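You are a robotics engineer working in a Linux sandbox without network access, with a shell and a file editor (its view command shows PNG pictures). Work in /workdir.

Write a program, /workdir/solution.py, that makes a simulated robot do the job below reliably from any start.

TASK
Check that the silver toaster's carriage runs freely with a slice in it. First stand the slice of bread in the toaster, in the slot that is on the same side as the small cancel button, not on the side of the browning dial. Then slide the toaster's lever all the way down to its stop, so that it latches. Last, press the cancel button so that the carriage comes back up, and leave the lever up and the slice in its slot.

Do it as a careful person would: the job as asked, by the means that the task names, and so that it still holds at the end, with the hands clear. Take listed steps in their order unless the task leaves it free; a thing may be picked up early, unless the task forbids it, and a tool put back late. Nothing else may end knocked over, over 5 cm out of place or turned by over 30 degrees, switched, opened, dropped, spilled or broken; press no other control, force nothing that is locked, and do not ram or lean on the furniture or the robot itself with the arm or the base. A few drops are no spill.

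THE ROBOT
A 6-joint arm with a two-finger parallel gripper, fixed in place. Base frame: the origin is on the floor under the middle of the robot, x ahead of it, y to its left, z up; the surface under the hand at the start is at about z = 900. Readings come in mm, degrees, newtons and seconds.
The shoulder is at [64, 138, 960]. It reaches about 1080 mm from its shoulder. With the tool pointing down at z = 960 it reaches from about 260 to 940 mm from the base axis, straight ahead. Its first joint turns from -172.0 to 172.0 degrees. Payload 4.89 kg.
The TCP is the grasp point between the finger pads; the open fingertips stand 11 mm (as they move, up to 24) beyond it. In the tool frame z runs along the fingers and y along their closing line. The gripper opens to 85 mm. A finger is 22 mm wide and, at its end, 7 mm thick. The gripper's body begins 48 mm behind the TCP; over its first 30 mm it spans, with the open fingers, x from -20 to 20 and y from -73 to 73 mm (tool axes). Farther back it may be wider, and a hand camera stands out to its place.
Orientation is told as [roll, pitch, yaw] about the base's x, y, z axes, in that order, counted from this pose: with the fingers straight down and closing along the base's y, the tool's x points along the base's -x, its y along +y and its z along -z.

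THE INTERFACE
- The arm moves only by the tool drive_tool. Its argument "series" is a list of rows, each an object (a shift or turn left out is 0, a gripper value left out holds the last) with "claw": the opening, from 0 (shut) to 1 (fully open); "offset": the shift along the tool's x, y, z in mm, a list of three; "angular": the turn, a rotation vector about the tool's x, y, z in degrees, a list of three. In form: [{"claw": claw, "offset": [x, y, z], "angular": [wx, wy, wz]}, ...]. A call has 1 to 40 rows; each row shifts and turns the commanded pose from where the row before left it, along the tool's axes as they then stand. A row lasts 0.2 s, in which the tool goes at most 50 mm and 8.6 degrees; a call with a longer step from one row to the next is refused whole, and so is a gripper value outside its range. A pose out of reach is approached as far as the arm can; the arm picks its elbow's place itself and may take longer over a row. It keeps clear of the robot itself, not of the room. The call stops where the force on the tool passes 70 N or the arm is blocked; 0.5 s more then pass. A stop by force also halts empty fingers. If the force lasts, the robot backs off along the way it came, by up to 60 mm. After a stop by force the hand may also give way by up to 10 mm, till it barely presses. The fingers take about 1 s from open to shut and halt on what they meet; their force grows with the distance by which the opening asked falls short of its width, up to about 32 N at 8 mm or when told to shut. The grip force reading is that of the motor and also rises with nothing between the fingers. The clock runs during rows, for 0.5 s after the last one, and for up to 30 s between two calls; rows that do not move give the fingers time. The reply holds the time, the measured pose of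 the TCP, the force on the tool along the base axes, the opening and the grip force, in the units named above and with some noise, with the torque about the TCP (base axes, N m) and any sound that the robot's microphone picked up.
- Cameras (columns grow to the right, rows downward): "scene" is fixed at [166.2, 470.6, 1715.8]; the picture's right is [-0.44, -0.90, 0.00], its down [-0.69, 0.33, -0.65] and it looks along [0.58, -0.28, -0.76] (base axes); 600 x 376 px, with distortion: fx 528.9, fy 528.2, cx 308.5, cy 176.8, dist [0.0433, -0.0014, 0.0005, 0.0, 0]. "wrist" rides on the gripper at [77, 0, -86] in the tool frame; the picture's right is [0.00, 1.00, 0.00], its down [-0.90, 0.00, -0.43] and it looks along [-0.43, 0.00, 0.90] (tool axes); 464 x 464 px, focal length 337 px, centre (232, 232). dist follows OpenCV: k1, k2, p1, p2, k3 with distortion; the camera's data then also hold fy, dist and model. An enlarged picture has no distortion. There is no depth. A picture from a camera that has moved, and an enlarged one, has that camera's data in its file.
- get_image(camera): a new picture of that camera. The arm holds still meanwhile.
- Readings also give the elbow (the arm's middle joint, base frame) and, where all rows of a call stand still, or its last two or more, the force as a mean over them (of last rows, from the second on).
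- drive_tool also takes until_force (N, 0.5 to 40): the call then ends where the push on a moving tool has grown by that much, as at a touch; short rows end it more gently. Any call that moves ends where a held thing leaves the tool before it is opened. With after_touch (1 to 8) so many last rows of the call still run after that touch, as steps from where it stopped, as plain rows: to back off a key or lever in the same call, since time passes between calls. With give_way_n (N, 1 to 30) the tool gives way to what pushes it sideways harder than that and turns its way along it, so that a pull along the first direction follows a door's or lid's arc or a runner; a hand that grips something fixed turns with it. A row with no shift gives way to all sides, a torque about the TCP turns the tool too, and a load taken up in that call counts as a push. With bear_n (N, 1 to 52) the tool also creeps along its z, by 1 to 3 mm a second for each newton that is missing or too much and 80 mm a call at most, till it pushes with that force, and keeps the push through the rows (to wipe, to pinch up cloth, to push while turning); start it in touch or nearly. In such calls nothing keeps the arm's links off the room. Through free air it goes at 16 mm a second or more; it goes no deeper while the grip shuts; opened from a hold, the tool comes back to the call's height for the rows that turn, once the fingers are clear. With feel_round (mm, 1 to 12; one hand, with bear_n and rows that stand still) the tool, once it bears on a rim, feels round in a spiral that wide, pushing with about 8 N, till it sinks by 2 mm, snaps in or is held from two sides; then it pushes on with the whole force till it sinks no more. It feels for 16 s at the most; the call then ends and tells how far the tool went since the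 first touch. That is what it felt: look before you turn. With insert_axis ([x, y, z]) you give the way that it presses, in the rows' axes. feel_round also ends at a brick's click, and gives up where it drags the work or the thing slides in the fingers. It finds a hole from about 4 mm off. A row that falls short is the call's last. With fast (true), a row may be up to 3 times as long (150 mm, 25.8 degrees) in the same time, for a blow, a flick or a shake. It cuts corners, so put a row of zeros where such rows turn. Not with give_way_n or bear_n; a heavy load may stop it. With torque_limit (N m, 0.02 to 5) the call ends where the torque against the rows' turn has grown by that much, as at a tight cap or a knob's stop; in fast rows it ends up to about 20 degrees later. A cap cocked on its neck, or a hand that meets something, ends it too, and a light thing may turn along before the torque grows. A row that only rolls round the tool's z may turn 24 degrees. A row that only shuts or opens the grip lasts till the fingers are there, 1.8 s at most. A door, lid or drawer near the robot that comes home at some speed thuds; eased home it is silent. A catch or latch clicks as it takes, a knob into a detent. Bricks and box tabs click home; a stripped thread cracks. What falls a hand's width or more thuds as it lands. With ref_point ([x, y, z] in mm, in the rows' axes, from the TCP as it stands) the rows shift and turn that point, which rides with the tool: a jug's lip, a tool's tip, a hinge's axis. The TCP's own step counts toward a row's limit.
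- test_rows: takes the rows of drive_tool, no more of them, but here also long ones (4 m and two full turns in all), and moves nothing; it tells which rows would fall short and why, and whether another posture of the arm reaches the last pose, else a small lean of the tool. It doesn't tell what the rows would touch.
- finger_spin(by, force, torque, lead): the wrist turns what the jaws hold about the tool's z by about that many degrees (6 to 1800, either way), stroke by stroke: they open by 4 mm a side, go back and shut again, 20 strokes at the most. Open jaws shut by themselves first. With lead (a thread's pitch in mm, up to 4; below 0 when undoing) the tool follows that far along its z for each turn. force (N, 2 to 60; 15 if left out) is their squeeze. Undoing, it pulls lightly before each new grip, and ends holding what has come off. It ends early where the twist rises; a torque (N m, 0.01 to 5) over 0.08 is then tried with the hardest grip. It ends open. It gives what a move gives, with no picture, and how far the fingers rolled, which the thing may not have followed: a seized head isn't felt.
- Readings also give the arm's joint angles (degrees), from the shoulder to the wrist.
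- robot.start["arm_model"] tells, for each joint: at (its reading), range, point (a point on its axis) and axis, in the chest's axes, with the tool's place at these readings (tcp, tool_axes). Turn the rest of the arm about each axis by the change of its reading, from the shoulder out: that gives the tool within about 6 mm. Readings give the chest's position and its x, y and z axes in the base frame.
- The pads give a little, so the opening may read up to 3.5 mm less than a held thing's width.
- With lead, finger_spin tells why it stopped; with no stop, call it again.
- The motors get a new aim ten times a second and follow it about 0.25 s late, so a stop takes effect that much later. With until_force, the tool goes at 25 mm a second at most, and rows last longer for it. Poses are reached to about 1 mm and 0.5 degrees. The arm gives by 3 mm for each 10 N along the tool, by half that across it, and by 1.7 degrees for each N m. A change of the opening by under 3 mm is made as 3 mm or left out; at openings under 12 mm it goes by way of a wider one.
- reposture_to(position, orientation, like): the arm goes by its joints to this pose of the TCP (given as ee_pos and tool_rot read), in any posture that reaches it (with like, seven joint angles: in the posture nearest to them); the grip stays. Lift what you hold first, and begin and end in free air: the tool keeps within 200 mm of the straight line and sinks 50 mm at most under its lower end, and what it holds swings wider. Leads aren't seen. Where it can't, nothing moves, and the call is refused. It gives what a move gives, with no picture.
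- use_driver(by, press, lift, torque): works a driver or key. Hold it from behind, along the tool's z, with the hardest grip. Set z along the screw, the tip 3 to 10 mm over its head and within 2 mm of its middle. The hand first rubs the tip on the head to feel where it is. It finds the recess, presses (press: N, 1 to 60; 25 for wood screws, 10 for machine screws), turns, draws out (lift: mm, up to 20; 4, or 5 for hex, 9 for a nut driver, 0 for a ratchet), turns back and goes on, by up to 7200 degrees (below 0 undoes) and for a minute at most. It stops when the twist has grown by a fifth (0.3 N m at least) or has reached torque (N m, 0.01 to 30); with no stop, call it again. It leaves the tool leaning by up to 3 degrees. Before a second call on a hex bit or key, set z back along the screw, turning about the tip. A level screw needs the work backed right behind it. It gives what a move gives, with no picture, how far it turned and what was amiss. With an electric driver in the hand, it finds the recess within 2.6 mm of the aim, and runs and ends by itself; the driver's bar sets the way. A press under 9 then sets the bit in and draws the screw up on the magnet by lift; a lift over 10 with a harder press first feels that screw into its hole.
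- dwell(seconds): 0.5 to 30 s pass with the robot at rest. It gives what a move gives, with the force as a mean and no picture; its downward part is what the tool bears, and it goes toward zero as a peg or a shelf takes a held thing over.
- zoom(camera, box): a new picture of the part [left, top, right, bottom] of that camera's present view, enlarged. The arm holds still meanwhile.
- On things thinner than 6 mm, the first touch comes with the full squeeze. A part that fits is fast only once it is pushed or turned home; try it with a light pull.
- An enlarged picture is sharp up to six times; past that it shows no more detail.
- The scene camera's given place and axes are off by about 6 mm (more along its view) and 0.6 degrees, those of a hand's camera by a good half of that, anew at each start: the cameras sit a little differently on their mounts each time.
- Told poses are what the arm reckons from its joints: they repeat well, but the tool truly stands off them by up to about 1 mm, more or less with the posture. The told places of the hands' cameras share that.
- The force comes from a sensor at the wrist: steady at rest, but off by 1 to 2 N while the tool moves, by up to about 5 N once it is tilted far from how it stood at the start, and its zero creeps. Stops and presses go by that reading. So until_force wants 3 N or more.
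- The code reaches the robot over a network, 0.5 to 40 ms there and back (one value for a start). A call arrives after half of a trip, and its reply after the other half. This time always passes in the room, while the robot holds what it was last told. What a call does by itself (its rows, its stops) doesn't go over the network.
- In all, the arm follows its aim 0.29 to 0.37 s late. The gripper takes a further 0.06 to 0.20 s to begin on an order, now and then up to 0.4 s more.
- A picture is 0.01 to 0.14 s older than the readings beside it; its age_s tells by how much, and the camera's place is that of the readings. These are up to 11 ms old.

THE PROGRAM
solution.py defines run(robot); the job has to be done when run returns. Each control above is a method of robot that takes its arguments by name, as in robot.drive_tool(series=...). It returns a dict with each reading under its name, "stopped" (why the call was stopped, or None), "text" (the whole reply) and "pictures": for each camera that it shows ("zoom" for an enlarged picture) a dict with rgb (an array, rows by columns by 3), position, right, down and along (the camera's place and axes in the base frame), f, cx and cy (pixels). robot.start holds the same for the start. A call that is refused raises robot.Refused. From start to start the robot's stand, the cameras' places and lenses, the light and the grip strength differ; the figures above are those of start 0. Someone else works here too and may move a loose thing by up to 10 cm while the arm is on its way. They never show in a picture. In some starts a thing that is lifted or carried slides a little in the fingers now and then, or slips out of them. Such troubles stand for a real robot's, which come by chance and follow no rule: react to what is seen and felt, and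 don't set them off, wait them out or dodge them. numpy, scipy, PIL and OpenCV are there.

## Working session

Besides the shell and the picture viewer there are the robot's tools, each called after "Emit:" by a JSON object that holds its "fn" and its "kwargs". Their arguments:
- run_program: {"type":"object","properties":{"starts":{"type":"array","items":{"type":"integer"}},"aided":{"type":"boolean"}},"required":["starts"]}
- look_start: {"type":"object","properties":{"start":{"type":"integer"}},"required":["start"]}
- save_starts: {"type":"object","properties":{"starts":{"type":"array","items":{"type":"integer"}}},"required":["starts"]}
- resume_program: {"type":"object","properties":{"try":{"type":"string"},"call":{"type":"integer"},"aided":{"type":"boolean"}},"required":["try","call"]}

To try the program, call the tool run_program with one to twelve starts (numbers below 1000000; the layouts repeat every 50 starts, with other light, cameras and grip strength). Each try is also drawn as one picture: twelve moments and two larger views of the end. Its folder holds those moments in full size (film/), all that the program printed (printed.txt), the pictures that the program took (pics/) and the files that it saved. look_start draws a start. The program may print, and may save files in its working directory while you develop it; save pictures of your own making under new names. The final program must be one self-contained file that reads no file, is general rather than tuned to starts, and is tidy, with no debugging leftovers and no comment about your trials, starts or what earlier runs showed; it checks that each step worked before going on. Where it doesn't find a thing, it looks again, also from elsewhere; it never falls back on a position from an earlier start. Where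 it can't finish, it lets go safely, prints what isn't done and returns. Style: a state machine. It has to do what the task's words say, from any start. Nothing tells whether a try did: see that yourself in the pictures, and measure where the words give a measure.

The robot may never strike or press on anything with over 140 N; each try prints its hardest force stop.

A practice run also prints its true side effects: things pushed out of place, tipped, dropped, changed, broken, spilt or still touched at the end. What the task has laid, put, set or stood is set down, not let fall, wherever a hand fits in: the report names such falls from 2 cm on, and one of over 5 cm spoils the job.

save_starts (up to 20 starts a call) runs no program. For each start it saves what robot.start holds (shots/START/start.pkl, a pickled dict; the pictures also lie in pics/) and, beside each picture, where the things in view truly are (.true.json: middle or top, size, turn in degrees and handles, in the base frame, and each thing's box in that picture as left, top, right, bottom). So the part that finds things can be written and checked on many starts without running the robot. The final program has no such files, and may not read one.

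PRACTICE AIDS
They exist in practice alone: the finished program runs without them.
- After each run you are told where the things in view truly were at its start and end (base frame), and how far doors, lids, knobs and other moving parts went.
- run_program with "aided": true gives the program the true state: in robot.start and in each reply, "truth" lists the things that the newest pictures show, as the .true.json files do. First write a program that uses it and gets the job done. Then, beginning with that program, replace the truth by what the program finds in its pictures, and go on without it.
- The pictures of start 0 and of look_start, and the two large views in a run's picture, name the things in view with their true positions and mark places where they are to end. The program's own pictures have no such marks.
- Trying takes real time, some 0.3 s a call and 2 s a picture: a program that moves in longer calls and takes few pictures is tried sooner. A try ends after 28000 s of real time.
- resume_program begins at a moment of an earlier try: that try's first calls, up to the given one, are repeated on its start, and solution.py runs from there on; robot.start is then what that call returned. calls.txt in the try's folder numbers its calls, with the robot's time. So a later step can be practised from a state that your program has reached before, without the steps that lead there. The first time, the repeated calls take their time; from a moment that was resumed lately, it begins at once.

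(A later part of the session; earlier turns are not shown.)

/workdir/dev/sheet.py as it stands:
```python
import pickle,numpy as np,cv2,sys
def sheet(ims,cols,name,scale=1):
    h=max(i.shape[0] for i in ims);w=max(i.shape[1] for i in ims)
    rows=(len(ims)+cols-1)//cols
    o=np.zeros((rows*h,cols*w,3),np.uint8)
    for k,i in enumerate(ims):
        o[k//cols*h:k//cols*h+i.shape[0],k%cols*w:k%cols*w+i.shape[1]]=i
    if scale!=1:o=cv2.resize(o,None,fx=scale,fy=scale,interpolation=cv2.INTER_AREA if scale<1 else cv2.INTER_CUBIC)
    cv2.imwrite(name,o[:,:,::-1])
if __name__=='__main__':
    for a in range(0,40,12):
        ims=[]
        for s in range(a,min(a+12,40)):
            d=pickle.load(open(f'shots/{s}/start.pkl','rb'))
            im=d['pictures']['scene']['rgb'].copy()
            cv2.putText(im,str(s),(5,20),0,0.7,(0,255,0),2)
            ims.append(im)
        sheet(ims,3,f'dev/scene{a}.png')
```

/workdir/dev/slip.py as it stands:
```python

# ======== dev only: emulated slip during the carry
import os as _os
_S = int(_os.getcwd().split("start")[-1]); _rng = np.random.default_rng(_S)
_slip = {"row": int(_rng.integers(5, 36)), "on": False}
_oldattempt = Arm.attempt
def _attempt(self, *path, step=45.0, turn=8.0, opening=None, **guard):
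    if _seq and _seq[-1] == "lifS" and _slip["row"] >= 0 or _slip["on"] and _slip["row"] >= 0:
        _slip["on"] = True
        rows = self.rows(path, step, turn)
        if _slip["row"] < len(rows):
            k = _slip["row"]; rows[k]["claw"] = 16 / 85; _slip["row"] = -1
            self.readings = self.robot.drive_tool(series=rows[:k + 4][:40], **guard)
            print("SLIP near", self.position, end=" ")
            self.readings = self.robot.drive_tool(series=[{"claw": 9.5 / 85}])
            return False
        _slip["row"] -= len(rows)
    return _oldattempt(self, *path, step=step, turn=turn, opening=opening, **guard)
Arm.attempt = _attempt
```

View /workdir/dev/v.png

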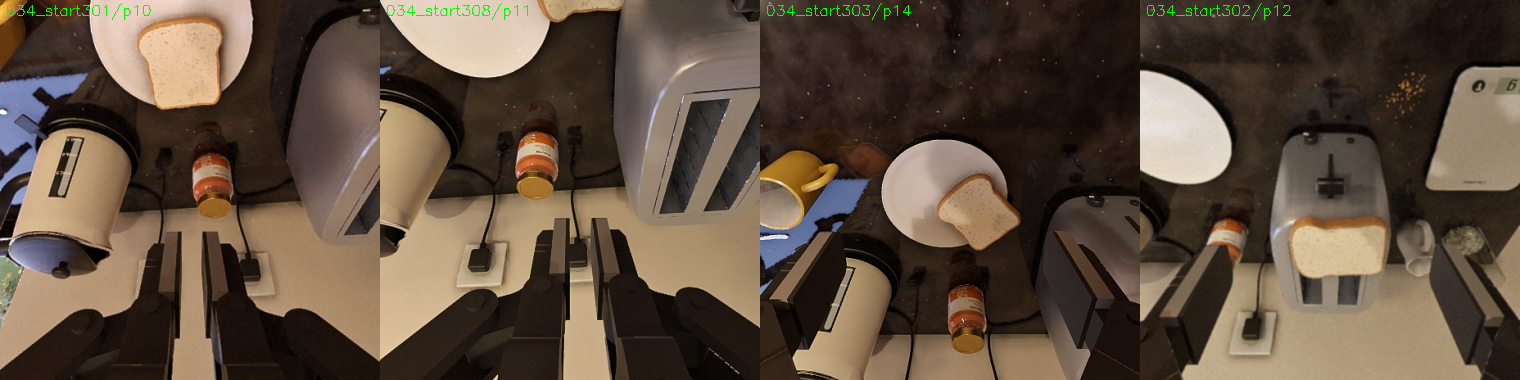

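```bash
cd /workdir; wc -l dev/sol.py dev/sol_v2.py dev/trace.py dev/slip.py; cat dev/sol.py | head -520
```

```text
  774 dev/sol.py
  738 dev/sol_v2.py
   46 dev/trace.py
   19 dev/slip.py
 1577 total
"""Stands the slice in the toaster's cancel-side slot, latches the lever and releases it with the cancel button.

The slice is too wide for the jaws, so it is slid over the plate's rim and pinched there by its faces.
Things are found by fitting the edges of their shapes to the pictures. Units are mm, degrees and newtons.
A pose on the counter is (x, y, bearing); a point on a thing is (ahead, left, z) from its middle.
"""
from collections import Counter
from enum import Enum, auto

import cv2
import numpy as np
from scipy.spatial.transform import Rotation

UP = np.array([0.0, 0.0, 1.0])
COUNTER = 900.0

# The toaster. Its face carries the lever, and below it the button and the dial, one on each side.
FACE = 135.0
SLOT_TOP = COUNTER + 190
SLOT_SIDE = 28.3
CARRIAGE = COUNTER + 120
KNOB_UP = COUNTER + 163
KNOB_DOWN = KNOB_UP - 76
CONTROL_SIDE = 30.0
CONTROL_HEIGHT = COUNTER + 38

# The plate and the slice. The crumb's outline runs from the slice's flat end to its round end.
PLATE_RADIUS = 100.0
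WELL_RADIUS = 66.0
WELL = COUNTER + 7
RIM_TOP = COUNTER + 20
SLICE_TOP = WELL + 12
CRUST = 2.5
HALF_CRUMB = [(53.5, 38), (50, 44), (42, 47), (-12, 46), (-25, 50), (-35, 51.5), (-46.5, 44), (-53, 29), (-56, 10)]

# The hand, and how it takes the slice.
FULL_OPENING = 85.0
HALF_FINGER = 11.0
PUSH_OPENING = 45.0
PINCH_OPENING = 38.0
HOLD_OPENING = 9.5
OVERHANG = 27.0
CARRY_LEAN = 25.0
CARRY_TWIST = 5.0
CARRY_HEIGHT = SLOT_TOP + 160


# ---------------------------------------------------------------- geometry

def sind(degrees):
    return np.sin(np.radians(degrees))


def cosd(degrees):
    return np.cos(np.radians(degrees))


def heading(bearing):
    """Level unit vectors at these bearings."""
    return np.stack([cosd(bearing), sind(bearing), np.zeros(np.shape(bearing))], axis=-1)


def place(poses, points):
    """The base-frame places of points on a thing, one row for each of its poses."""
    poses = np.atleast_2d(poses)
    ahead, left = heading(poses[:, 2])[:, None], heading(poses[:, 2] + 90)[:, None]
    middle = np.c_[poses[:, :2], np.zeros(len(poses))][:, None]
    return middle + points[:, :1] * ahead + points[:, 1:2] * left + points[:, 2:] * UP


def at(pose, ahead, left, z):
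    return place(pose, np.array([[ahead, left, z]], float))[0, 0]


def relative(pose, points):
    """How far base-frame points lie ahead and to the left of a pose."""
    return (points[..., :2] - pose[:2]) @ heading(pose[2] + np.array([0, 90]))[:, :2].T


def table(*axes):
    return np.stack(np.meshgrid(*axes, indexing="ij"), axis=-1).reshape(-1, len(axes))


def tool_axes(along, camera_side):
    """The tool's rotation matrix with its fingers along a direction and its camera toward a side."""
    y = np.cross(along, camera_side)
    axes = np.column_stack([np.cross(y, along), y, along])
    return axes / np.linalg.norm(axes, axis=0)


def leaning(bearing, lean):
    """The tool pointing down, with its wrist and camera leaning toward a bearing."""
    return tool_axes(-cosd(lean) * UP - sind(lean) * heading(bearing), heading(bearing))


def fingertip(opening):
    """How far the fingertips stand beyond the TCP; they swing on links as the jaws close."""
    return 11 + 0.94 * (np.sqrt(57.15 ** 2 - (opening / 2 - 4.9) ** 2) - 43)


def plate_surface(radius):
    return np.interp(radius, (WELL_RADIUS, PLATE_RADIUS), (WELL, RIM_TOP))


# ---------------------------------------------------------------- shapes, as rows of (point, outward normal)

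def outline(corners, spacing):
    """The edges of a counter-clockwise polygon."""
    corners = np.asarray(corners, float)
    edges = []
    for a, b in zip(corners, np.roll(corners, -1, axis=0)):
        length = np.linalg.norm(b - a)
        count = max(1, round(length / spacing))
        normal = np.array([b[1] - a[1], a[0] - b[0]]) / length
        edges += [(a + (b - a) * (i + 0.5) / count, normal) for i in range(count)]
    return np.array(edges)


def rectangle(x0, x1, y0, y1, spacing):
    """The edges of a long rectangle, with its ends sampled more densely than its sides."""
    corners = [(x0, y0), (x1, y0), (x1, y1), (x0, y1)]
    length = int(x1 - x0 < y1 - y0)
    sides, ends = outline(corners, spacing), outline(corners, spacing / 3)
    return np.vstack([sides[abs(sides[:, 1, length]) < 0.5], ends[abs(ends[:, 1, length]) > 0.5]])


def circle(radius, count):
    normals = heading(np.arange(count) * 360 / count)[:, :2]
    return np.stack([normals * radius, normals], axis=1)


def on_plane(axis, level, *parts):
    """Flat edges as edges in space, on the plane where this axis has this level."""
    edges = np.insert(np.vstack(parts), axis, 0.0, axis=2)
    edges[:, 0, axis] = level
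    return edges


SLOTS = on_plane(2, SLOT_TOP, rectangle(-82, 82, 12, 44.5, 9), rectangle(-82, 82, -44.5, -12, 9))
RIM = on_plane(2, RIM_TOP, circle(PLATE_RADIUS - 0.5, 72))
CRUMB = on_plane(2, SLICE_TOP, outline(HALF_CRUMB + [(a, -b) for a, b in HALF_CRUMB[::-1]], 5))
FINGER_STRIPS = on_plane(0, HALF_FINGER, rectangle(44, 49.2, -27, 7, 1.5), rectangle(-49.2, -44, -27, 7, 1.5))


# ---------------------------------------------------------------- seeing

def soft_sign(difference, size, scale):
    return np.nan_to_num(difference / np.hypot(size, scale))


class View:
    """A picture with its camera, to be sampled at points in space."""

    def __init__(self, picture, mount_error=(0.0, 0.0, 0.0)):
        self.axes = np.array([picture[key] for key in ("right", "down", "along")], float)
        self.origin = np.asarray(picture["position"], float) + np.asarray(mount_error) @ self.axes
        self.focal = np.array([picture["f"], picture.get("fy", picture["f"])])
        self.centre = np.array([picture["cx"], picture["cy"]]) - 0.5
        self.dist = picture.get("dist")
        rgb = np.asarray(picture["rgb"], np.float32) + 14
        light, crust = np.log(rgb.mean(axis=2)), np.log(rgb[..., 0] / rgb[..., 2])
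        # "steel" is low both in a dark slot and in one that glows or holds a slice.
        self.layers = {"light": light, "dark": -light, "crust": crust, "steel": light - 2 * crust}

    def project(self, points):
        local = (points - self.origin) @ self.axes.T
        depth = np.maximum(local[..., 2], 1.0)
        x, y = np.clip(local[..., 0] / depth, -1.3, 1.3), np.clip(local[..., 1] / depth, -1.3, 1.3)
        if self.dist is not None:
            k1, k2, p1, p2, k3 = self.dist
            r2 = x * x + y * y
            gain = 1 + r2 * (k1 + r2 * (k2 + r2 * k3))
            x, y = (x * gain + 2 * p1 * x * y + p2 * (r2 + 2 * x * x),
                    y * gain + p1 * (r2 + 2 * y * y) + 2 * p2 * x * y)
        return np.stack([x, y], axis=-1) * self.focal + self.centre

    def sample(self, layer, points):
        """The layer's values at rows of points; NaN outside the picture."""
        pixels = self.project(points).astype(np.float32)
        return cv2.remap(self.layers[layer], pixels, None, cv2.INTER_LINEAR, borderValue=np.nan)

    def rise(self, layer, inner, outer):
        """For each row of point pairs, how clearly the layer rises from inner to outer: -1 to 1."""
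        difference = self.sample(layer, outer) - self.sample(layer, inner)
        return soft_sign(difference, difference, 0.25).mean(axis=1)

    def sweep(self, layer, edges, bearings, widen=0, cell=3.0):
        """The pose anywhere in reach at which the layer rises best across a level shape's edges, and its score."""
        xs, ys = np.arange(0, 1150, cell), np.arange(-700, 1000, cell)
        plane = self.sample(layer, table(xs, ys, edges[0, 0, 2]).reshape(len(xs), len(ys), 3))
        plane = cv2.GaussianBlur(cv2.dilate(plane, np.ones((2 * widen + 1,) * 2)), (5, 5), 0.8)
        slopes = np.gradient(plane)
        slopes = [soft_sign(slope, np.hypot(*slopes), 0.08) for slope in slopes]
        points = edges[:, 0] - edges[:, 1] * widen * cell
        half = int(np.linalg.norm(points[:, :2], axis=1).max() / cell) + 2
        found = []
        for bearing in bearings:
            cells = np.rint(place((0, 0, bearing), points)[0] / cell).astype(int) + half
            normals = place((0, 0, bearing), edges[:, 1])[0] / len(edges)
            scores = 0
            for axis, slope in enumerate(slopes):
                kernel = np.zeros((2 * half + 1,) * 2, np.float32)
                np.add.at(kernel, (cells[:, 0], cells[:, 1]), normals[:, axis])
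                scores = scores + cv2.filter2D(slope, -1, kernel, borderType=cv2.BORDER_CONSTANT)
            i, j = np.unravel_index(scores.argmax(), scores.shape)
            found.append((np.array([xs[i], ys[j], bearing], float), scores[i, j]))
        return max(found, key=lambda entry: entry[1])


def refine(score, guess, step, reach=4, rounds=4):
    """Coarse-to-fine grid search. score(candidates, gap) rates many candidates; the gap narrows from 1 to 0.5."""
    best, step, gap = np.array(guess, float), np.array(step, float), 1.0
    for _ in range(rounds):
        candidates = best + table(*[np.unique(np.arange(-reach, reach + 1) * size) for size in step])
        scores = score(candidates, gap)
        best, step, reach, gap = candidates[scores.argmax()], step / 2, 2, 0.5
    return best, scores.max()


def fit_shape(view, layer, edges, guess, step):
    """The pose near the guess at which the layer rises best across a shape's edges, and its score."""
    def score(poses, gap):
        inner, outer = (place(poses, edges[:, 0] + side * gap * edges[:, 1]) for side in (-2, 2))
        return view.rise(layer, inner, outer)
    return refine(score, guess, step)


def fit_slice(view, guess, lift_step):
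    """The slice's pose, followed by how far its round end and its flat end are raised, and its score."""
    points, normals = CRUMB[:, 0], CRUMB[:, 1]
    share = (points[:, 0] - points[:, 0].min()) / np.ptp(points[:, 0])

    def score(poses, gap):
        lift = (np.outer(poses[:, 3], 1 - share) + np.outer(poses[:, 4], share))[..., None] * UP
        inner, outer = (place(poses, points + out * normals) + lift for out in (-2.4 * gap, 0.6 + 1.2 * gap))
        return view.rise("crust", inner, outer)
    return refine(score, guess, (2, 2, 2, lift_step, lift_step), reach=3)


def spot_slice(view, plate):
    """The slice's pose as fit_slice gives it, wherever it lies on or about the plate, and its score."""
    pose, _ = view.sweep("crust", CRUMB, np.arange(0, 360, 7.5), widen=1)
    ends = place(pose, np.array([[-55.0, 0, 0], [55.0, 0, 0]]))[0]
    radii = np.linalg.norm(relative(plate, ends), axis=1)
    tipped_in, tipped_out = np.interp(radii, (WELL_RADIUS, 125), (0, 20)), np.interp(radii, (60, 170), (22, -7))
    fits = [fit_slice(view, np.r_[pose, lifts], 4) for lifts in (tipped_in, tipped_out)]
    return max(fits, key=lambda entry: entry[1])


def fit_mount_error(picture, mount_position, mount_axes):
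    """How far the hand camera sits off its told place, seen from the open fingers' light strips, and the score."""
    view = View(picture)
    to_base = mount_axes.T @ view.axes
    points, normals = view.origin + (FINGER_STRIPS[:, 0] - mount_position) @ to_base, FINGER_STRIPS[:, 1] @ to_base

    def score(errors, gap):
        seen = points - (errors @ view.axes)[:, None]
        return view.rise("dark", seen - 1.2 * gap * normals, seen + 1.2 * gap * normals)
    return refine(score, np.zeros(3), (1.2, 1.2, 1.6), reach=9, rounds=5)


def knob_height(view, toaster):
    """The height of the lever knob's top, or NaN where no knob shows."""
    across = (-13, -10, -7, 7, 10, 13)
    edges = [((5, b, 0), (0, 0, 1)) for b in across] + [((26, b, -12), (0, 0, -1)) for b in across]
    edges += [((a, side * 16, -4), (0, side, 0)) for a in (10, 15, 20) for side in (-1, 1)]
    points, normals = np.array(edges, float).transpose(1, 0, 2)
    heights = np.arange(KNOB_DOWN - 12, KNOB_UP + 15)
    inner, outer = (place(toaster, points + (FACE, 0, 0) + out * normals) + heights[:, None, None] * UP
                    for out in (-3, 3))
    scores = view.rise("light", inner, outer)
    return heights[scores.argmax()] if scores.max() > 0.5 else np.nan


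def cancel_side(view, toaster):
    """The side of the smaller of the two dark controls on the face: 1 is left, -1 right, 0 unclear."""
    heights = CONTROL_HEIGHT + np.arange(-14, 12)
    face = np.median(view.sample("light", place(toaster, table(FACE, np.arange(-10, 11), heights))))
    area = {}
    for side in (-1, 1):
        patch = table(FACE + 3, side * CONTROL_SIDE + np.arange(-16, 17), heights)
        area[side] = np.sum(view.sample("light", place(toaster, patch)) < face - 0.35)
    side = min(area, key=area.get)
    return side if 60 < area[side] < 0.7 * area[-side] else 0


def filled_slot(view, toaster):
    """The side of the slot that has crust all along it, as from a standing slice: 1 is left, -1 right, 0 neither."""
    along, across = np.arange(-50, 80, 2), np.arange(-70, 71)
    colour = view.sample("crust", place(toaster, table(along, across, SLOT_TOP + 20))).reshape(len(along), -1)
    crust = colour > np.median(colour) + 0.35
    return int(np.sign(np.sum(crust * across))) if np.mean(crust.sum(axis=1) >= 5) > 0.8 else 0


def hanging_corner(view, position, rotation):
    """How far below and to the left of the grip the held slice's near crust ends, or None with no slice there."""
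    down = rotation @ (sind(CARRY_LEAN), 0, cosd(CARRY_LEAN))
    ahead = rotation @ (cosd(CARRY_LEAN), 0, -sind(CARRY_LEAN))
    drops, across = np.arange(20, 160.0), np.arange(-60, 60.1, 0.5)
    points = position + 34 * ahead + drops[:, None, None] * down + across[:, None] * np.cross(ahead, down)
    colour = view.sample("crust", points)
    crust = (colour > np.nanmedian(colour) + 0.4).astype(np.uint8)
    _, labels = cv2.connectedComponents(cv2.morphologyEx(crust, cv2.MORPH_OPEN, np.ones((5, 9))))
    at_fingers = labels[:25, abs(across) < 12]
    if not at_fingers.any():
        return None
    rows, columns = np.nonzero(labels == np.bincount(at_fingers[at_fingers > 0]).argmax())
    return drops[rows.max()], across[columns[rows > rows.max() - 20]].mean()


def clinging_side(view, position, rotation):
    """The sign of the tool's y at the wide open finger that has crust right beside its pad, or 0."""
    usual = np.median(view.layers["crust"])
    for side in (-1, 1):
        beside = table(np.arange(15, 36, 4), side * np.arange(33, 41), np.arange(5, 41, 5))
        if np.mean(view.sample("crust", (position + beside @ rotation.T)[None]) > usual + 0.4) > 0.4:
            return side
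    return 0


# ---------------------------------------------------------------- moving

class Trouble(Exception):
    """A step went wrong in a way that the job cannot make up for."""


class Arm:
    """Moves the tool through poses, each a (position, rotation matrix), and keeps the latest readings."""

    FINGERS_DOWN = np.diag([-1.0, 1.0, -1.0])

    def __init__(self, robot):
        self.robot = robot
        self.readings = robot.start
        model = robot.start["arm_model"]
        self.root = np.asarray(robot.start["chest position"], float) + model["point"][0]
        camera = View(robot.start["pictures"]["wrist"])
        self.mount_position = (camera.origin - self.position) @ self.rotation
        self.mount_axes = camera.axes @ self.rotation

    @property
    def position(self):
        return np.array(self.readings["ee_pos"], float)

    @property
    def rotation(self):
        return Rotation.from_euler("xyz", self.readings["tool_rot"], degrees=True).as_matrix() @ self.FINGERS_DOWN

    def viewpoint(self, target, bearing, lean, distance):
        """The pose from which the hand camera looks down at a target, standing off toward a bearing."""
        along = -cosd(lean) * UP - sind(lean) * heading(bearing)
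        right = np.cross(along, heading(bearing)) / cosd(lean)
        rotation = np.column_stack([right, np.cross(along, right), along]) @ self.mount_axes
        return target - distance * along - rotation @ self.mount_position, rotation

    def rows(self, path, step=45.0, turn=8.0):
        rows = []
        for (start, begin), (end, finish) in zip([(self.position, self.rotation)] + list(path), path):
            spin = Rotation.from_matrix(begin.T @ finish).as_rotvec(degrees=True)
            count = int(max(np.linalg.norm(end - start) / step, np.linalg.norm(spin) / turn)) + 1
            for i in range(count):
                axes = begin @ Rotation.from_rotvec(spin * i / count, degrees=True).as_matrix()
                rows.append({"offset": ((end - start) @ axes / count).tolist(), "angular": (spin / count).tolist()})
        return rows

    def is_at(self, pose):
        turn = Rotation.from_matrix(self.rotation.T @ pose[1]).magnitude()
        return np.linalg.norm(self.position - pose[0]) < 5 and np.degrees(turn) < 3

    def reaches(self, *path):
        return "would fall short" not in self.robot.test_rows(series=self.rows(path, 1000, 90))

    def attempt(self, *path, step=45.0, turn=8.0, opening=None, **guard):
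        """Follows straight legs through the poses; tells whether the tool got to the last one unhindered."""
        rows = self.rows(path, step, turn)
        if opening is not None:
            rows[0]["claw"] = opening / FULL_OPENING
        for first in range(0, len(rows), 40):
            self.readings = self.robot.drive_tool(series=rows[first:first + 40], **guard)
            if self.readings["stopped"]:
                return False
        return self.is_at(path[-1])

    def move(self, *path, **options):
        if not self.attempt(*path, **options):
            raise Trouble(f"the arm fell short of a pose ({self.readings['stopped'] or 'out of reach'})")

    def back_off(self, shift, **options):
        return self.attempt((self.position + shift, self.rotation), **options)

    def travel(self, pose, opening=FULL_OPENING):
        """Goes through free air, swinging wide of the robot's body if need be; tells whether it got there."""
        outward = (self.position - self.root) * (1, 1, 0)
        outward /= np.linalg.norm(outward)
        for detour in (None, 120 * outward, 220 * outward, 80 * UP):
            path = [pose] if detour is None else [(self.position + detour, self.rotation), pose]
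            if self.reaches(*path) and self.attempt(*path, opening=opening):
                return True
        return False

    def grip(self, opening):
        self.readings = self.robot.drive_tool(series=[{"claw": opening / FULL_OPENING}])
        self.readings = self.robot.drive_tool(series=[{}, {}])

    def hold_softly(self, opening):
        """Shuts to this opening, and further only while nothing resists; tells whether something is held."""
        while opening > 2:
            self.grip(opening)
            # Asking for the opening that was reached keeps the jaws from correcting it later, under way.
            self.grip(self.readings["grip_width"])
            if self.readings["grasp_force"] > 0.6:
                return True
            opening = min(opening, self.readings["grip_width"]) - 3.5
        return False


# ---------------------------------------------------------------- the job

class State(Enum):
    FIND_TOASTER = auto()
    CHECK_TOASTER = auto()
    FIND_PLATE = auto()
    INSPECT_SLICE = auto()
    CENTRE_SLICE = auto()
    SLIDE_SLICE = auto()
    PINCH_SLICE = auto()
    LIFT_SLICE = auto()
    INSERT_SLICE = auto()
    RELEASE_SLICE = auto()
    LATCH_LEVER = auto()
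    PRESS_CANCEL = auto()
    DONE = auto()


class Job:
    """The state machine. Each state is the method of its name, which returns the next state."""

    VISITS = {State.CHECK_TOASTER: 14, State.INSPECT_SLICE: 24, State.CENTRE_SLICE: 6, State.SLIDE_SLICE: 8}
    USUAL_VISITS = 4

    def __init__(self, robot):
        self.robot = robot
        self.arm = Arm(robot)
        self.mount_errors = []
        self.toaster = self.plate = self.slice = None
        self.side = 0
        self.way_back = []
        self.measured_twice = False
        self.inserted = self.latched = self.cancelled = False

    def run(self):
        state, visits = State.FIND_TOASTER, Counter()
        try:
            while state is not State.DONE:
                visits[state] += 1
                if visits[state] > self.VISITS.get(state, self.USUAL_VISITS):
                    raise Trouble(f"too many attempts at {state.name}")
                state = getattr(self, state.name.lower())()
            print("Done: the slice stands in the cancel-side slot; the lever latched and came back up on cancel.")
        except (Trouble, self.robot.Refused) as reason:
            self.give_up(reason)

    def give_up(self, reason):
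        steps = {"standing the slice in its slot": self.inserted, "latching the lever": self.latched,
                 "releasing the lever with the cancel button": self.cancelled}
        undone = [step for step, done in steps.items() if not done] or ["the final check"]
        print(f"Stopped: {reason}. Not done: {'; '.join(undone)}.")
        if self.way_back:
            self.put_back()
        if self.arm.position[2] < SLOT_TOP + 100:
            self.arm.back_off(-60 * self.arm.rotation[:, 2], step=15, until_force=15)
            self.arm.back_off(80 * UP, step=15, until_force=15)

    # ---- looking

    def look(self):
        """A view from the hand camera, whose mount is measured anew whenever the fingers are wide open."""
        picture = self.robot.get_image(camera="wrist")["pictures"]["wrist"]
        if self.arm.readings["grip_width"] > FULL_OPENING - 1:
            error, score = fit_mount_error(picture, self.arm.mount_position, self.arm.mount_axes)
            if score > 0.6:
                self.mount_errors.append(error)
        return View(picture, np.median(self.mount_errors or [np.zeros(3)], axis=0))

    def overview(self):
        return View(self.robot.get_image(camera="scene")["pictures"]["scene"])

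    def survey(self):
        """Views of the counter: the present one, then more from several places of the arm."""
        yield self.overview()
        for bearing in (10, -30, 50):
            target = self.arm.root * (1, 1, 0) + 750 * heading(bearing) + (COUNTER + 100) * UP
            if self.arm.travel(self.arm.viewpoint(target, bearing + 180, 40, 500)):
                yield self.look()
                yield self.overview()

    def spot_toaster(self, view, least=0.55):
        """The toaster's pose in a view, with the end toward the robot as its face, or None."""
        pose, score = view.sweep("steel", SLOTS, range(0, 180, 5))
        if score < least:
            return None
        if relative(pose, self.arm.root)[0] < 0:
            pose[2] += 180
        return fit_shape(view, "steel", SLOTS, pose, (1.5, 1.5, 1))[0]

    def face_toaster(self):
        """Looks at the toaster's top and face and measures its pose; returns the view, or None if it isn't there."""
        for _ in range(3):
            aim = self.toaster
            if not self.arm.travel(self.arm.viewpoint(at(aim, 110, 0, CARRIAGE), aim[2], 42, 380)):
                return None
            view = self.look()
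            pose = self.spot_toaster(view, 0.42)
            if pose is None:
                return None
            self.toaster = pose
            if np.linalg.norm(pose[:2] - aim[:2]) < 30 and abs(pose[2] - aim[2]) < 8:
                return view
        return None
```

```bash
cd /workdir; sed -n 520,780p dev/sol.py; cat dev/trace.py dev/slip.py
```

```text
    def face_plate(self, distance, turn=0):
        """Looks at the plate and measures its pose; returns the view, or None if it isn't there."""
        for _ in range(3):
            aim = self.plate
            if not self.arm.travel(self.arm.viewpoint(at(aim, 25, 0, RIM_TOP), aim[2] + turn, 30, distance)):
                return None
            view = self.look()
            pose, score = view.sweep("dark", RIM, [self.toaster[2]])
            if score < 0.6:
                return None
            self.plate = fit_shape(view, "dark", RIM, pose, (1.5, 1.5, 0))[0]
            if np.linalg.norm(self.plate[:2] - aim[:2]) < 40:
                return view
        return None

    def slice_stayed(self, least):
        """Whether the slice still shows where it was measured; two like measurements outweigh a poor view."""
        pose, score = fit_slice(self.look(), self.slice, 0)
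        return self.measured_twice or (score > least and np.linalg.norm(pose[:2] - self.slice[:2]) < 7)

    def lane(self):
        """The slice's axis toward the toaster's front: its pose at the plate's rim, and the slice's ends on it."""
        bearing = self.slice[2] + 90 * round((self.toaster[2] + 15 - self.slice[2]) / 90)
        axis = np.r_[self.slice[:2], bearing]
        ahead, left = relative(axis, self.plate)
        rim = ahead + np.sqrt(max(PLATE_RADIUS ** 2 - left ** 2, 0))
        lane = np.r_[at(axis, rim, 0, 0)[:2], bearing]
        span = relative(lane, place(self.slice, CRUMB[:, 0])[0])[:, 0]
        return lane, span.min() - CRUST, span.max() + CRUST

    def put_back(self):
        """Lays the held slice back where it was taken, and withdraws."""
        taken, approach, *lifted = self.way_back
        self.way_back = []
        self.arm.attempt(*lifted[::-1], taken, step=15, turn=6, until_force=15)
        self.arm.grip(PINCH_OPENING)
        self.arm.attempt(approach, (approach[0] + 120 * UP, approach[1]), step=15)

    # ---- states

    def find_toaster(self):
        for view in self.survey():
            self.toaster = self.spot_toaster(view)
            close = None if self.toaster is None else self.face_toaster()
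            self.side = self.side or (close and cancel_side(close, self.toaster))
            if close and self.side:
                return State.CHECK_TOASTER
        raise Trouble("the toaster and its controls were not found")

    def check_toaster(self):
        """Decides from the slots and the lever, as they show now, what is left to do."""
        view = self.face_toaster()
        knob = knob_height(view, self.toaster) if view else np.nan
        if np.isnan(knob):
            return State.FIND_TOASTER
        if knob < KNOB_DOWN + 25:
            self.latched, self.cancelled = self.inserted, False
            return State.PRESS_CANCEL
        if knob < KNOB_UP - 12:
            raise Trouble("the carriage sticks part way")
        self.inserted = filled_slot(view, self.toaster) == self.side
        if not self.inserted:
            self.latched = self.cancelled = False
            return State.FIND_PLATE
        return State.DONE if self.latched and self.cancelled else State.LATCH_LEVER

    def find_plate(self):
        for view in self.survey():
            self.plate, score = view.sweep("dark", RIM, [self.toaster[2]])
            if score > 0.5 and self.face_plate(430):
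                return State.INSPECT_SLICE
        raise Trouble("the plate was not found")

    def inspect_slice(self):
        """Measures the slice, from other places too if need be, and decides how to get at it."""
        for distance, turn in ((280, 0), (400, 30), (400, -30), (520, 0)):
            view = self.face_plate(distance, turn)
            if view is None:
                return State.FIND_PLATE
            pose, score = spot_slice(view, self.plate)
            if score > 0.45:
                break
        else:
            raise Trouble("the slice was not found on the plate or around it")
        self.measured_twice = self.slice is not None and np.linalg.norm(pose[:2] - self.slice[:2]) < 4
        self.slice = pose
        lane, _, overhang = self.lane()
        if abs(relative(lane, self.plate)[1]) > 15 or overhang > OVERHANG + 14:
            return State.CENTRE_SLICE
        return State.SLIDE_SLICE if overhang < OVERHANG - 6 else State.PINCH_SLICE

    def centre_slice(self):
        """Pushes a slice that lies aside, or across the rim, toward the plate's middle with the shut fingertips."""
        shift = self.slice[:2] - self.plate[:2]
        spoke = np.r_[self.plate[:2], np.degrees(np.arctan2(shift[1], shift[0]))]
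        along, across = relative(spoke, place(self.slice, CRUMB[:, 0])[0]).T
        if along.min() > PLATE_RADIUS - 5:
            raise Trouble("the slice lies on the bare counter, where no finger gets under it")
        outer = along[abs(across) < 15].max() + CRUST + HALF_FINGER
        tipped_out = np.linalg.norm(shift) > PLATE_RADIUS - 5
        end = PLATE_RADIUS + 20 if tipped_out else outer - np.linalg.norm(shift)
        rotation = leaning(self.toaster[2], 15)

        def tips_at(radius, clearance):
            floor = COUNTER if tipped_out else plate_surface(radius + HALF_FINGER)
            return at(spoke, radius, 0, floor + clearance) - rotation[:, 2] * fingertip(0), rotation

        self.arm.attempt(tips_at(outer + 14, 130), opening=0, until_force=10)
        if self.arm.attempt(tips_at(outer + 14, 6), step=10, until_force=6):
            self.arm.attempt(*[tips_at(radius, 6) for radius in np.arange(outer + 9, end, -5)], until_force=6)
        self.arm.back_off(120 * UP + 6 * heading(spoke[2]), step=20)
        return State.INSPECT_SLICE

    def slide_slice(self):
        """Pushes the slice by its far crust till its near end juts out over the plate's rim."""
        lane, back, front = self.lane()
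        rotation = leaning(lane[2], 20)
        tip = rotation @ (HALF_FINGER, 0, fingertip(PUSH_OPENING))

        def tips_at(ahead, clearance):
            corners = np.array([at(lane, ahead, side * (PUSH_OPENING / 2 + 7), 0) for side in (-1, 1)])
            floor = plate_surface(np.linalg.norm(relative(self.plate, corners), axis=1).max())
            return at(lane, ahead, 0, floor + clearance) - tip, rotation

        start, end = back - 7, back + 6 + OVERHANG - front
        self.arm.move(tips_at(start, 65), opening=PUSH_OPENING)
        if self.slice_stayed(0.22) and self.arm.attempt(tips_at(start, 4), step=10, until_force=6):
            stroke = [tips_at(ahead, 4.5) for ahead in np.linspace(start, end, int((end - start) / 5) + 2)[1:]]
            self.arm.attempt(*stroke, until_force=10)
        self.arm.back_off(90 * UP - 6 * heading(lane[2]), step=20)
        return State.INSPECT_SLICE

    def pinch_slice(self):
        """Slips one finger under the jutting end, from the front and a little aside, and shuts the other on it."""
        lane, _, _ = self.lane()
        outward = heading(lane[2] - CARRY_LEAN)
        rotation = tool_axes(-cosd(30) * outward - sind(30) * UP, np.cross(outward, UP))
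        upward = rotation[:, 1] * np.sign(rotation[2, 1])

        def lower_tip_at(shift, opening=PINCH_OPENING):
            tip = at(lane, 4.5, -18, RIM_TOP - 7) + shift
            return tip + upward * opening / 2 - rotation[:, 2] * fingertip(opening), rotation

        above, before = lower_tip_at(45 * outward + 90 * UP), lower_tip_at(45 * outward)
        self.arm.move(above, opening=PINCH_OPENING)
        if not self.slice_stayed(0.33):
            return State.INSPECT_SLICE
        if (self.arm.attempt(before, step=10, until_force=8)
                and self.arm.attempt(lower_tip_at(0), lower_tip_at(12 * UP), step=5, until_force=8)):
            taken = lower_tip_at(12 * UP, 14)
            self.arm.move(taken, opening=14, step=4)
            if self.arm.hold_softly(HOLD_OPENING):
                self.way_back = [taken, lower_tip_at(45 * outward + 6 * UP)]
                return State.LIFT_SLICE
            self.arm.grip(PINCH_OPENING)
        self.arm.back_off(45 * outward, step=10)
        self.arm.move(above, step=20)
        return State.INSPECT_SLICE

    def lift_slice(self):
        """Rears the slice up on its far end, lifts it hanging, and turns it in line with the slots."""
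        lane, back, _ = self.lane()
        pivot = at(lane, back + 8, 0, WELL + 3)
        tilt = Rotation.from_rotvec(-30 * heading(lane[2] + 90), degrees=True).as_matrix()
        reared = pivot + tilt @ (self.arm.position - pivot) + 9 * UP, tilt @ self.arm.rotation
        hanging = at(lane, back + 8, -25, WELL + 153), leaning(lane[2] - 90, CARRY_LEAN)
        turned = at(lane, back + 28, -25, CARRY_HEIGHT), leaning(self.toaster[2] - CARRY_TWIST, CARRY_LEAN)
        self.way_back += [reared, hanging, turned]
        self.arm.attempt(reared, hanging, step=15, turn=6)
        self.arm.attempt(turned, step=25)
        if hanging_corner(self.look(), self.arm.position, self.arm.rotation) is None:
            self.way_back = []
            return State.CHECK_TOASTER
        return State.INSERT_SLICE

    def insert_slice(self):
        """Lines the hanging slice up with the slot and lowers it onto the carriage."""
        def over_slot(aside, height):
            return (at(self.toaster, 30, self.side * SLOT_SIDE + aside, height),
                    leaning(self.toaster[2] - CARRY_TWIST, CARRY_LEAN))

        self.arm.attempt(over_slot(0, CARRY_HEIGHT), step=30)
        self.robot.dwell(seconds=1)
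        view = self.look()
        corner = hanging_corner(view, self.arm.position, self.arm.rotation)
        if corner is None:
            self.way_back = []
            return State.CHECK_TOASTER
        pose, score = fit_shape(view, "steel", SLOTS, self.toaster, (1.5, 1.5, 1))
        if score < 0.45:
            pose = self.spot_toaster(view)
            pose = self.spot_toaster(self.overview()) if pose is None else pose
            if pose is None:
                raise Trouble("the slots no longer show")
            self.toaster = pose
            return State.INSERT_SLICE
        self.toaster = pose
        drop, left = corner
        aside = np.clip((34 * sind(CARRY_TWIST) - left) / 2, -8, 8)
        rest = CARRIAGE + np.clip(drop + 10, 105, 150)
        if self.arm.attempt(over_slot(aside, CARRY_HEIGHT), over_slot(aside, rest), step=5, until_force=5):
            corner = hanging_corner(self.look(), self.arm.position, self.arm.rotation)
            if corner is None or abs(corner[1]) < 24:
                return State.RELEASE_SLICE
        self.arm.attempt(over_slot(aside, CARRY_HEIGHT), step=10)
        return State.INSERT_SLICE

    def release_slice(self):
        """Opens wide, so that the slot strips the soft slice off the pads, and sees that it stays behind."""
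        low, rotation = self.arm.position, self.arm.rotation
        self.arm.grip(FULL_OPENING)
        self.way_back = []
        self.arm.back_off(25 * UP, step=10)
        side = clinging_side(self.look(), self.arm.position, self.arm.rotation)
        if side:
            self.arm.move((low, rotation), (low + 15 * side * rotation[:, 1], rotation), step=5)
            return State.RELEASE_SLICE
        self.arm.back_off(35 * UP + 30 * heading(self.toaster[2]), step=25)
        return State.CHECK_TOASTER

    def latch_lever(self):
        """Presses the knob down with the shut fingertips till its stop is felt."""
        rotation = leaning(self.toaster[2], 18)

        def tips_at(height, ahead=20):
            return at(self.toaster, FACE + ahead, 0, height) - rotation[:, 2] * fingertip(0), rotation

        self.arm.move(tips_at(KNOB_UP + 22), opening=0)
        if abs(knob_height(self.look(), self.toaster) - KNOB_UP) < 15:
            for _ in range(2):
                self.arm.attempt(tips_at(KNOB_DOWN - 7), step=5, until_force=9)
                if self.arm.position[2] < tips_at(KNOB_DOWN + 4)[0][2]:
                    break
        self.arm.move(tips_at(KNOB_UP + 30, 35))
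        return State.CHECK_TOASTER

    def press_cancel(self):
        """Presses the button with the lower edge of the shut fingertips till its stop is felt."""
        rotation = leaning(self.toaster[2], 52)
        tip = rotation @ (-HALF_FINGER, 0, fingertip(0))

        def tips_at(ahead, rise=0):
            return at(self.toaster, FACE + ahead, self.side * CONTROL_SIDE, CONTROL_HEIGHT + rise) - tip, rotation

        self.arm.move(tips_at(95, 130), tips_at(75, 52), opening=0)
        if self.arm.attempt(tips_at(20), step=10, until_force=10):
            self.arm.attempt(tips_at(-9), step=2, until_force=7)
            self.cancelled = True
        self.arm.move(tips_at(30), tips_at(75, 52), tips_at(95, 130))
        return State.CHECK_TOASTER


def run(robot):
    Job(robot).run()


# ======== dev tracing (not part of the final program)
import pickle as _pk
np.set_printoptions(precision=1, suppress=True, linewidth=220)
_log = open("log.txt", "w")
def _say(*a):
    print(*a, file=_log, flush=True)
def _fmt(x):
    if isinstance(x, (tuple, list)): return "(" + ", ".join(_fmt(y) for y in x) + ")"
    if isinstance(x, (float, np.floating)): return "%.2f" % x
    return str(x)
def _wrap(owner, name):
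    f = owner[name] if isinstance(owner, dict) else getattr(owner, name)
    def g(*a, **k):
        r = f(*a, **k); _say("   ", name, *[x for x in a if isinstance(x, str)], _fmt(r)); return r
    owner.__setitem__(name, g) if isinstance(owner, dict) else setattr(owner, name, g)
for _n in ("fit_shape", "fit_slice", "fit_mount_error", "knob_height", "cancel_side", "filled_slot", "hanging_corner", "clinging_side"):
    _wrap(globals(), _n)
_wrap(View, "sweep"); _wrap(Job, "lane")
class _Spy:
    def __init__(s, r): s.r = r; s.start = r.start; s.Refused = r.Refused; s.n = 0; s.k = 0; s.last = r.start; s.state = ""
    def __getattr__(s, name):
        def call(**k):
            r = getattr(s.r, name)(**k); s.n += 1
            if name == "get_image":
                P = dict(r["pictures"][k["camera"]]); P["state0"] = {a: b for a, b in s.last.items() if a != "pictures"}
                P["state"] = {a: b for a, b in r.items() if a != "pictures"}
                s.k += 1; fn = "p%02d" % s.k; _pk.dump(P, open(fn + ".pkl", "wb")); cv2.imwrite(fn + ".png", P["rgb"][:, :, ::-1]); _say("  #%d" % s.n, fn, k["camera"])
            elif name == "test_rows":
                if "would fall short" in r: _say("  #%d" % s.n, r["text"])
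            else:
                s.last = r
                _say("  #%d" % s.n, "t", r["time_s"], np.array(r["ee_pos"]), "F", np.array(r["contact_force"]), "w", r["grip_width"], r["grasp_force"], np.round(r["joint angles"]).astype(int).tolist(), r["stopped"] or "", r.get("heard", ""), *[a for a in r if "reach" in a])
            return r
        return call
_seq = []
def _state(name):
    f = getattr(Job, name)
    def g(self):
        _say(name.upper()); _seq.append(name[:3] + name.split("_")[1][0].upper()); return f(self)
    setattr(Job, name, g)
for _s in State:
    if _s is not State.DONE: _state(_s.name.lower())
def run(robot):
    Job(_Spy(robot)).run(); print(" ".join(_seq))

# ======== dev only: emulated slip during the carry
import os as _os
_S = int(_os.getcwd().split("start")[-1]); _rng = np.random.default_rng(_S)
_slip = {"row": int(_rng.integers(5, 36)), "on": False}
_oldattempt = Arm.attempt
def _attempt(self, *path, step=45.0, turn=8.0, opening=None, **guard):
    if _seq and _seq[-1] == "lifS" and _slip["row"] >= 0 or _slip["on"] and _slip["row"] >= 0:
        _slip["on"] = True
        rows = self.rows(path, step, turn)
        if _slip["row"] < len(rows):
            k = _slip["row"]; rows[k]["claw"] = 16 / 85; _slip["row"] = -1
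            self.readings = self.robot.drive_tool(series=rows[:k + 4][:40], **guard)
            print("SLIP near", self.position, end=" ")
            self.readings = self.robot.drive_tool(series=[{"claw": 9.5 / 85}])
            return False
        _slip["row"] -= len(rows)
    return _oldattempt(self, *path, step=step, turn=turn, opening=opening, **guard)
Arm.attempt = _attempt
```

```bash
cd /workdir; ls runs | tail -8; ls runs/034; cat dev/sm.py dev/show.py; diff dev/sol_v2.py dev/sol.py
```

```text
032_start224
033_start224
034_start300
034_start301
034_start302
034_start303
034_start308
034_start310
import sys,re,glob
for d in sorted(glob.glob('/workdir/runs/%s_start*'%sys.argv[1])):
    t=open(d+'/log.txt').read()
    ov=re.findall(r'lane \(.*, (-?[\d.]+)\)\n(?:PINCH)',t)
    hc=re.findall(r'hanging_corner (None|\(.*\))',t)
    g=[]
    for m in re.finditer(r'((?:  #.*\n){2})LIFT',t): g+=re.findall(r' w ([\d.]+ [\d.]+)',m.group(1))[-1:]
    car=[]
    for m in re.finditer(r'LIFT_SLICE\n((?:.*\n)*?)(?:RELEASE|CHECK)',t): car+=re.findall(r' w ([\d.]+) ([\d.]+)',m.group(1))
    fs=re.findall(r'fit_slice .*, ([\d.]+)\)',t)
    print(d[-4:],'ov',*ov,'grip',*g,'carry',*['%s/%s'%c for c in car[-2:]],*[re.sub(r'\.\d+','',h) for h in hc],'fs',*fs,'LEFT' if 'left the tool' in t else '','SHORT' if 'short' in t else '')
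import sys;sys.path.insert(0,'/workdir/dev')
from sheet import *
import os
d=sys.argv[1];cols=int(sys.argv[2]);size=int(sys.argv[3])
ims=[]
for n in sys.argv[4:]:
    f=os.path.join(d,n)
    if not os.path.exists(f):f+='.png'
    im=cv2.imread(f)[:,:,::-1]
    k=size/max(im.shape[:2]);im=cv2.resize(im,None,fx=k,fy=k,interpolation=cv2.INTER_AREA if k<1 else cv2.INTER_CUBIC)
    cv2.putText(im,n[-24:],(5,15),0,0.5,(0,255,0),1);ims.append(im)
sheet(ims,cols,'/workdir/dev/v.png')
239a240,249
> def spot_slice(view, plate):
>     """The slice's pose as fit_slice gives it, wherever it lies on or about the plate, and its score."""
>     pose, _ = view.sweep("crust", CRUMB, np.arange(0, 360, 7.5), widen=1)
>     ends = place(pose, np.array([[-55.0, 0, 0], [55.0, 0, 0]]))[0]
>     radii = np.linalg.norm(relative(plate, ends), axis=1)
>     tipped_in, tipped_out = np.interp(radii, (WELL_RADIUS, 125), (0, 20)), np.interp(radii, (60, 170), (22, -7))
>     fits = [fit_slice(view, np.r_[pose, lifts], 4) for lifts in (tipped_in, tipped_out)]
>     return max(fits, key=lambda entry: entry[1])
> 
> 
413a424
>     CENTRE_SLICE = auto()
427c438
<     VISITS = {State.CHECK_TOASTER: 14, State.INSPECT_SLICE: 16, State.SLIDE_SLICE: 8}
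---
>     VISITS = {State.CHECK_TOASTER: 14, State.INSPECT_SLICE: 24, State.CENTRE_SLICE: 6, State.SLIDE_SLICE: 8}
510c521
<     def face_plate(self, distance):
---
>     def face_plate(self, distance, turn=0):
514c525
<             if not self.arm.travel(self.arm.viewpoint(at(aim, 25, 0, RIM_TOP), aim[2], 30, distance)):
---
>             if not self.arm.travel(self.arm.viewpoint(at(aim, 25, 0, RIM_TOP), aim[2] + turn, 30, distance)):
532c543
<         bearing = self.slice[2] + 90 * round((self.toaster[2] - self.slice[2]) / 90)
---
>         bearing = self.slice[2] + 90 * round((self.toaster[2] + 15 - self.slice[2]) / 90)
584,592c595,604
<         view = self.face_plate(280)
<         if view is None:
<             return State.FIND_PLATE
<         pose, _ = view.sweep("crust", CRUMB, np.arange(0, 360, 7.5), widen=1)
<         ends = place(pose, np.array([[-55.0, 0, 0], [55.0, 0, 0]]))[0]
<         lifts = np.interp(np.linalg.norm(relative(self.plate, ends), axis=1), (WELL_RADIUS, 125), (0, 20))
<         pose, score = fit_slice(view, np.r_[pose, lifts], 4)
<         if score < 0.45:
<             raise Trouble("the slice was not found")
---
>         """Measures the slice, from other places too if need be, and decides how to get at it."""
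>         for distance, turn in ((280, 0), (400, 30), (400, -30), (520, 0)):
>             view = self.face_plate(distance, turn)
>             if view is None:
>                 return State.FIND_PLATE
>             pose, score = spot_slice(view, self.plate)
>             if score > 0.45:
>                 break
>         else:
>             raise Trouble("the slice was not found on the plate or around it")
595c607,609
<         _, _, overhang = self.lane()
---
>         lane, _, overhang = self.lane()
>         if abs(relative(lane, self.plate)[1]) > 15 or overhang > OVERHANG + 14:
>             return State.CENTRE_SLICE
597a612,633
>     def centre_slice(self):
>         """Pushes a slice that lies aside, or across the rim, toward the plate's middle with the shut fingertips."""
>         shift = self.slice[:2] - self.plate[:2]
>         spoke = np.r_[self.plate[:2], np.degrees(np.arctan2(shift[1], shift[0]))]
>         along, across = relative(spoke, place(self.slice, CRUMB[:, 0])[0]).T
>         if along.min() > PLATE_RADIUS - 5:
>             raise Trouble("the slice lies on the bare counter, where no finger gets under it")
>         outer = along[abs(across) < 15].max() + CRUST + HALF_FINGER
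>         tipped_out = np.linalg.norm(shift) > PLATE_RADIUS - 5
>         end = PLATE_RADIUS + 20 if tipped_out else outer - np.linalg.norm(shift)
>         rotation = leaning(self.toaster[2], 15)
> 
>         def tips_at(radius, clearance):
>             floor = COUNTER if tipped_out else plate_surface(radius + HALF_FINGER)
>             return at(spoke, radius, 0, floor + clearance) - rotation[:, 2] * fingertip(0), rotation
> 
>         self.arm.attempt(tips_at(outer + 14, 130), opening=0, until_force=10)
>         if self.arm.attempt(tips_at(outer + 14, 6), step=10, until_force=6):
>             self.arm.attempt(*[tips_at(radius, 6) for radius in np.arange(outer + 9, end, -5)], until_force=6)
>         self.arm.back_off(120 * UP + 6 * heading(spoke[2]), step=20)
>         return State.INSPECT_SLICE
> 
651c687
<         turned = at(lane, back + 50, -25, CARRY_HEIGHT), leaning(self.toaster[2] - CARRY_TWIST, CARRY_LEAN)
---
>         turned = at(lane, back + 28, -25, CARRY_HEIGHT), leaning(self.toaster[2] - CARRY_TWIST, CARRY_LEAN)ls: cannot access 'runs/034': No such file or directory
```

```bash
cd /workdir; for s in 303 308; do echo == $s; d=$(ls -d runs/034/*$s*/ | head -1); grep -n "" $d/log.txt | sed -n '50,150p' | cut -c1-190; done
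```

```text
== 303
== 308ls: cannot access 'runs/034/*303*/': No such file or directory
grep: /log.txt: No such file or directory
ls: cannot access 'runs/034/*308*/': No such file or directory
grep: /log.txt: No such file or directory
```

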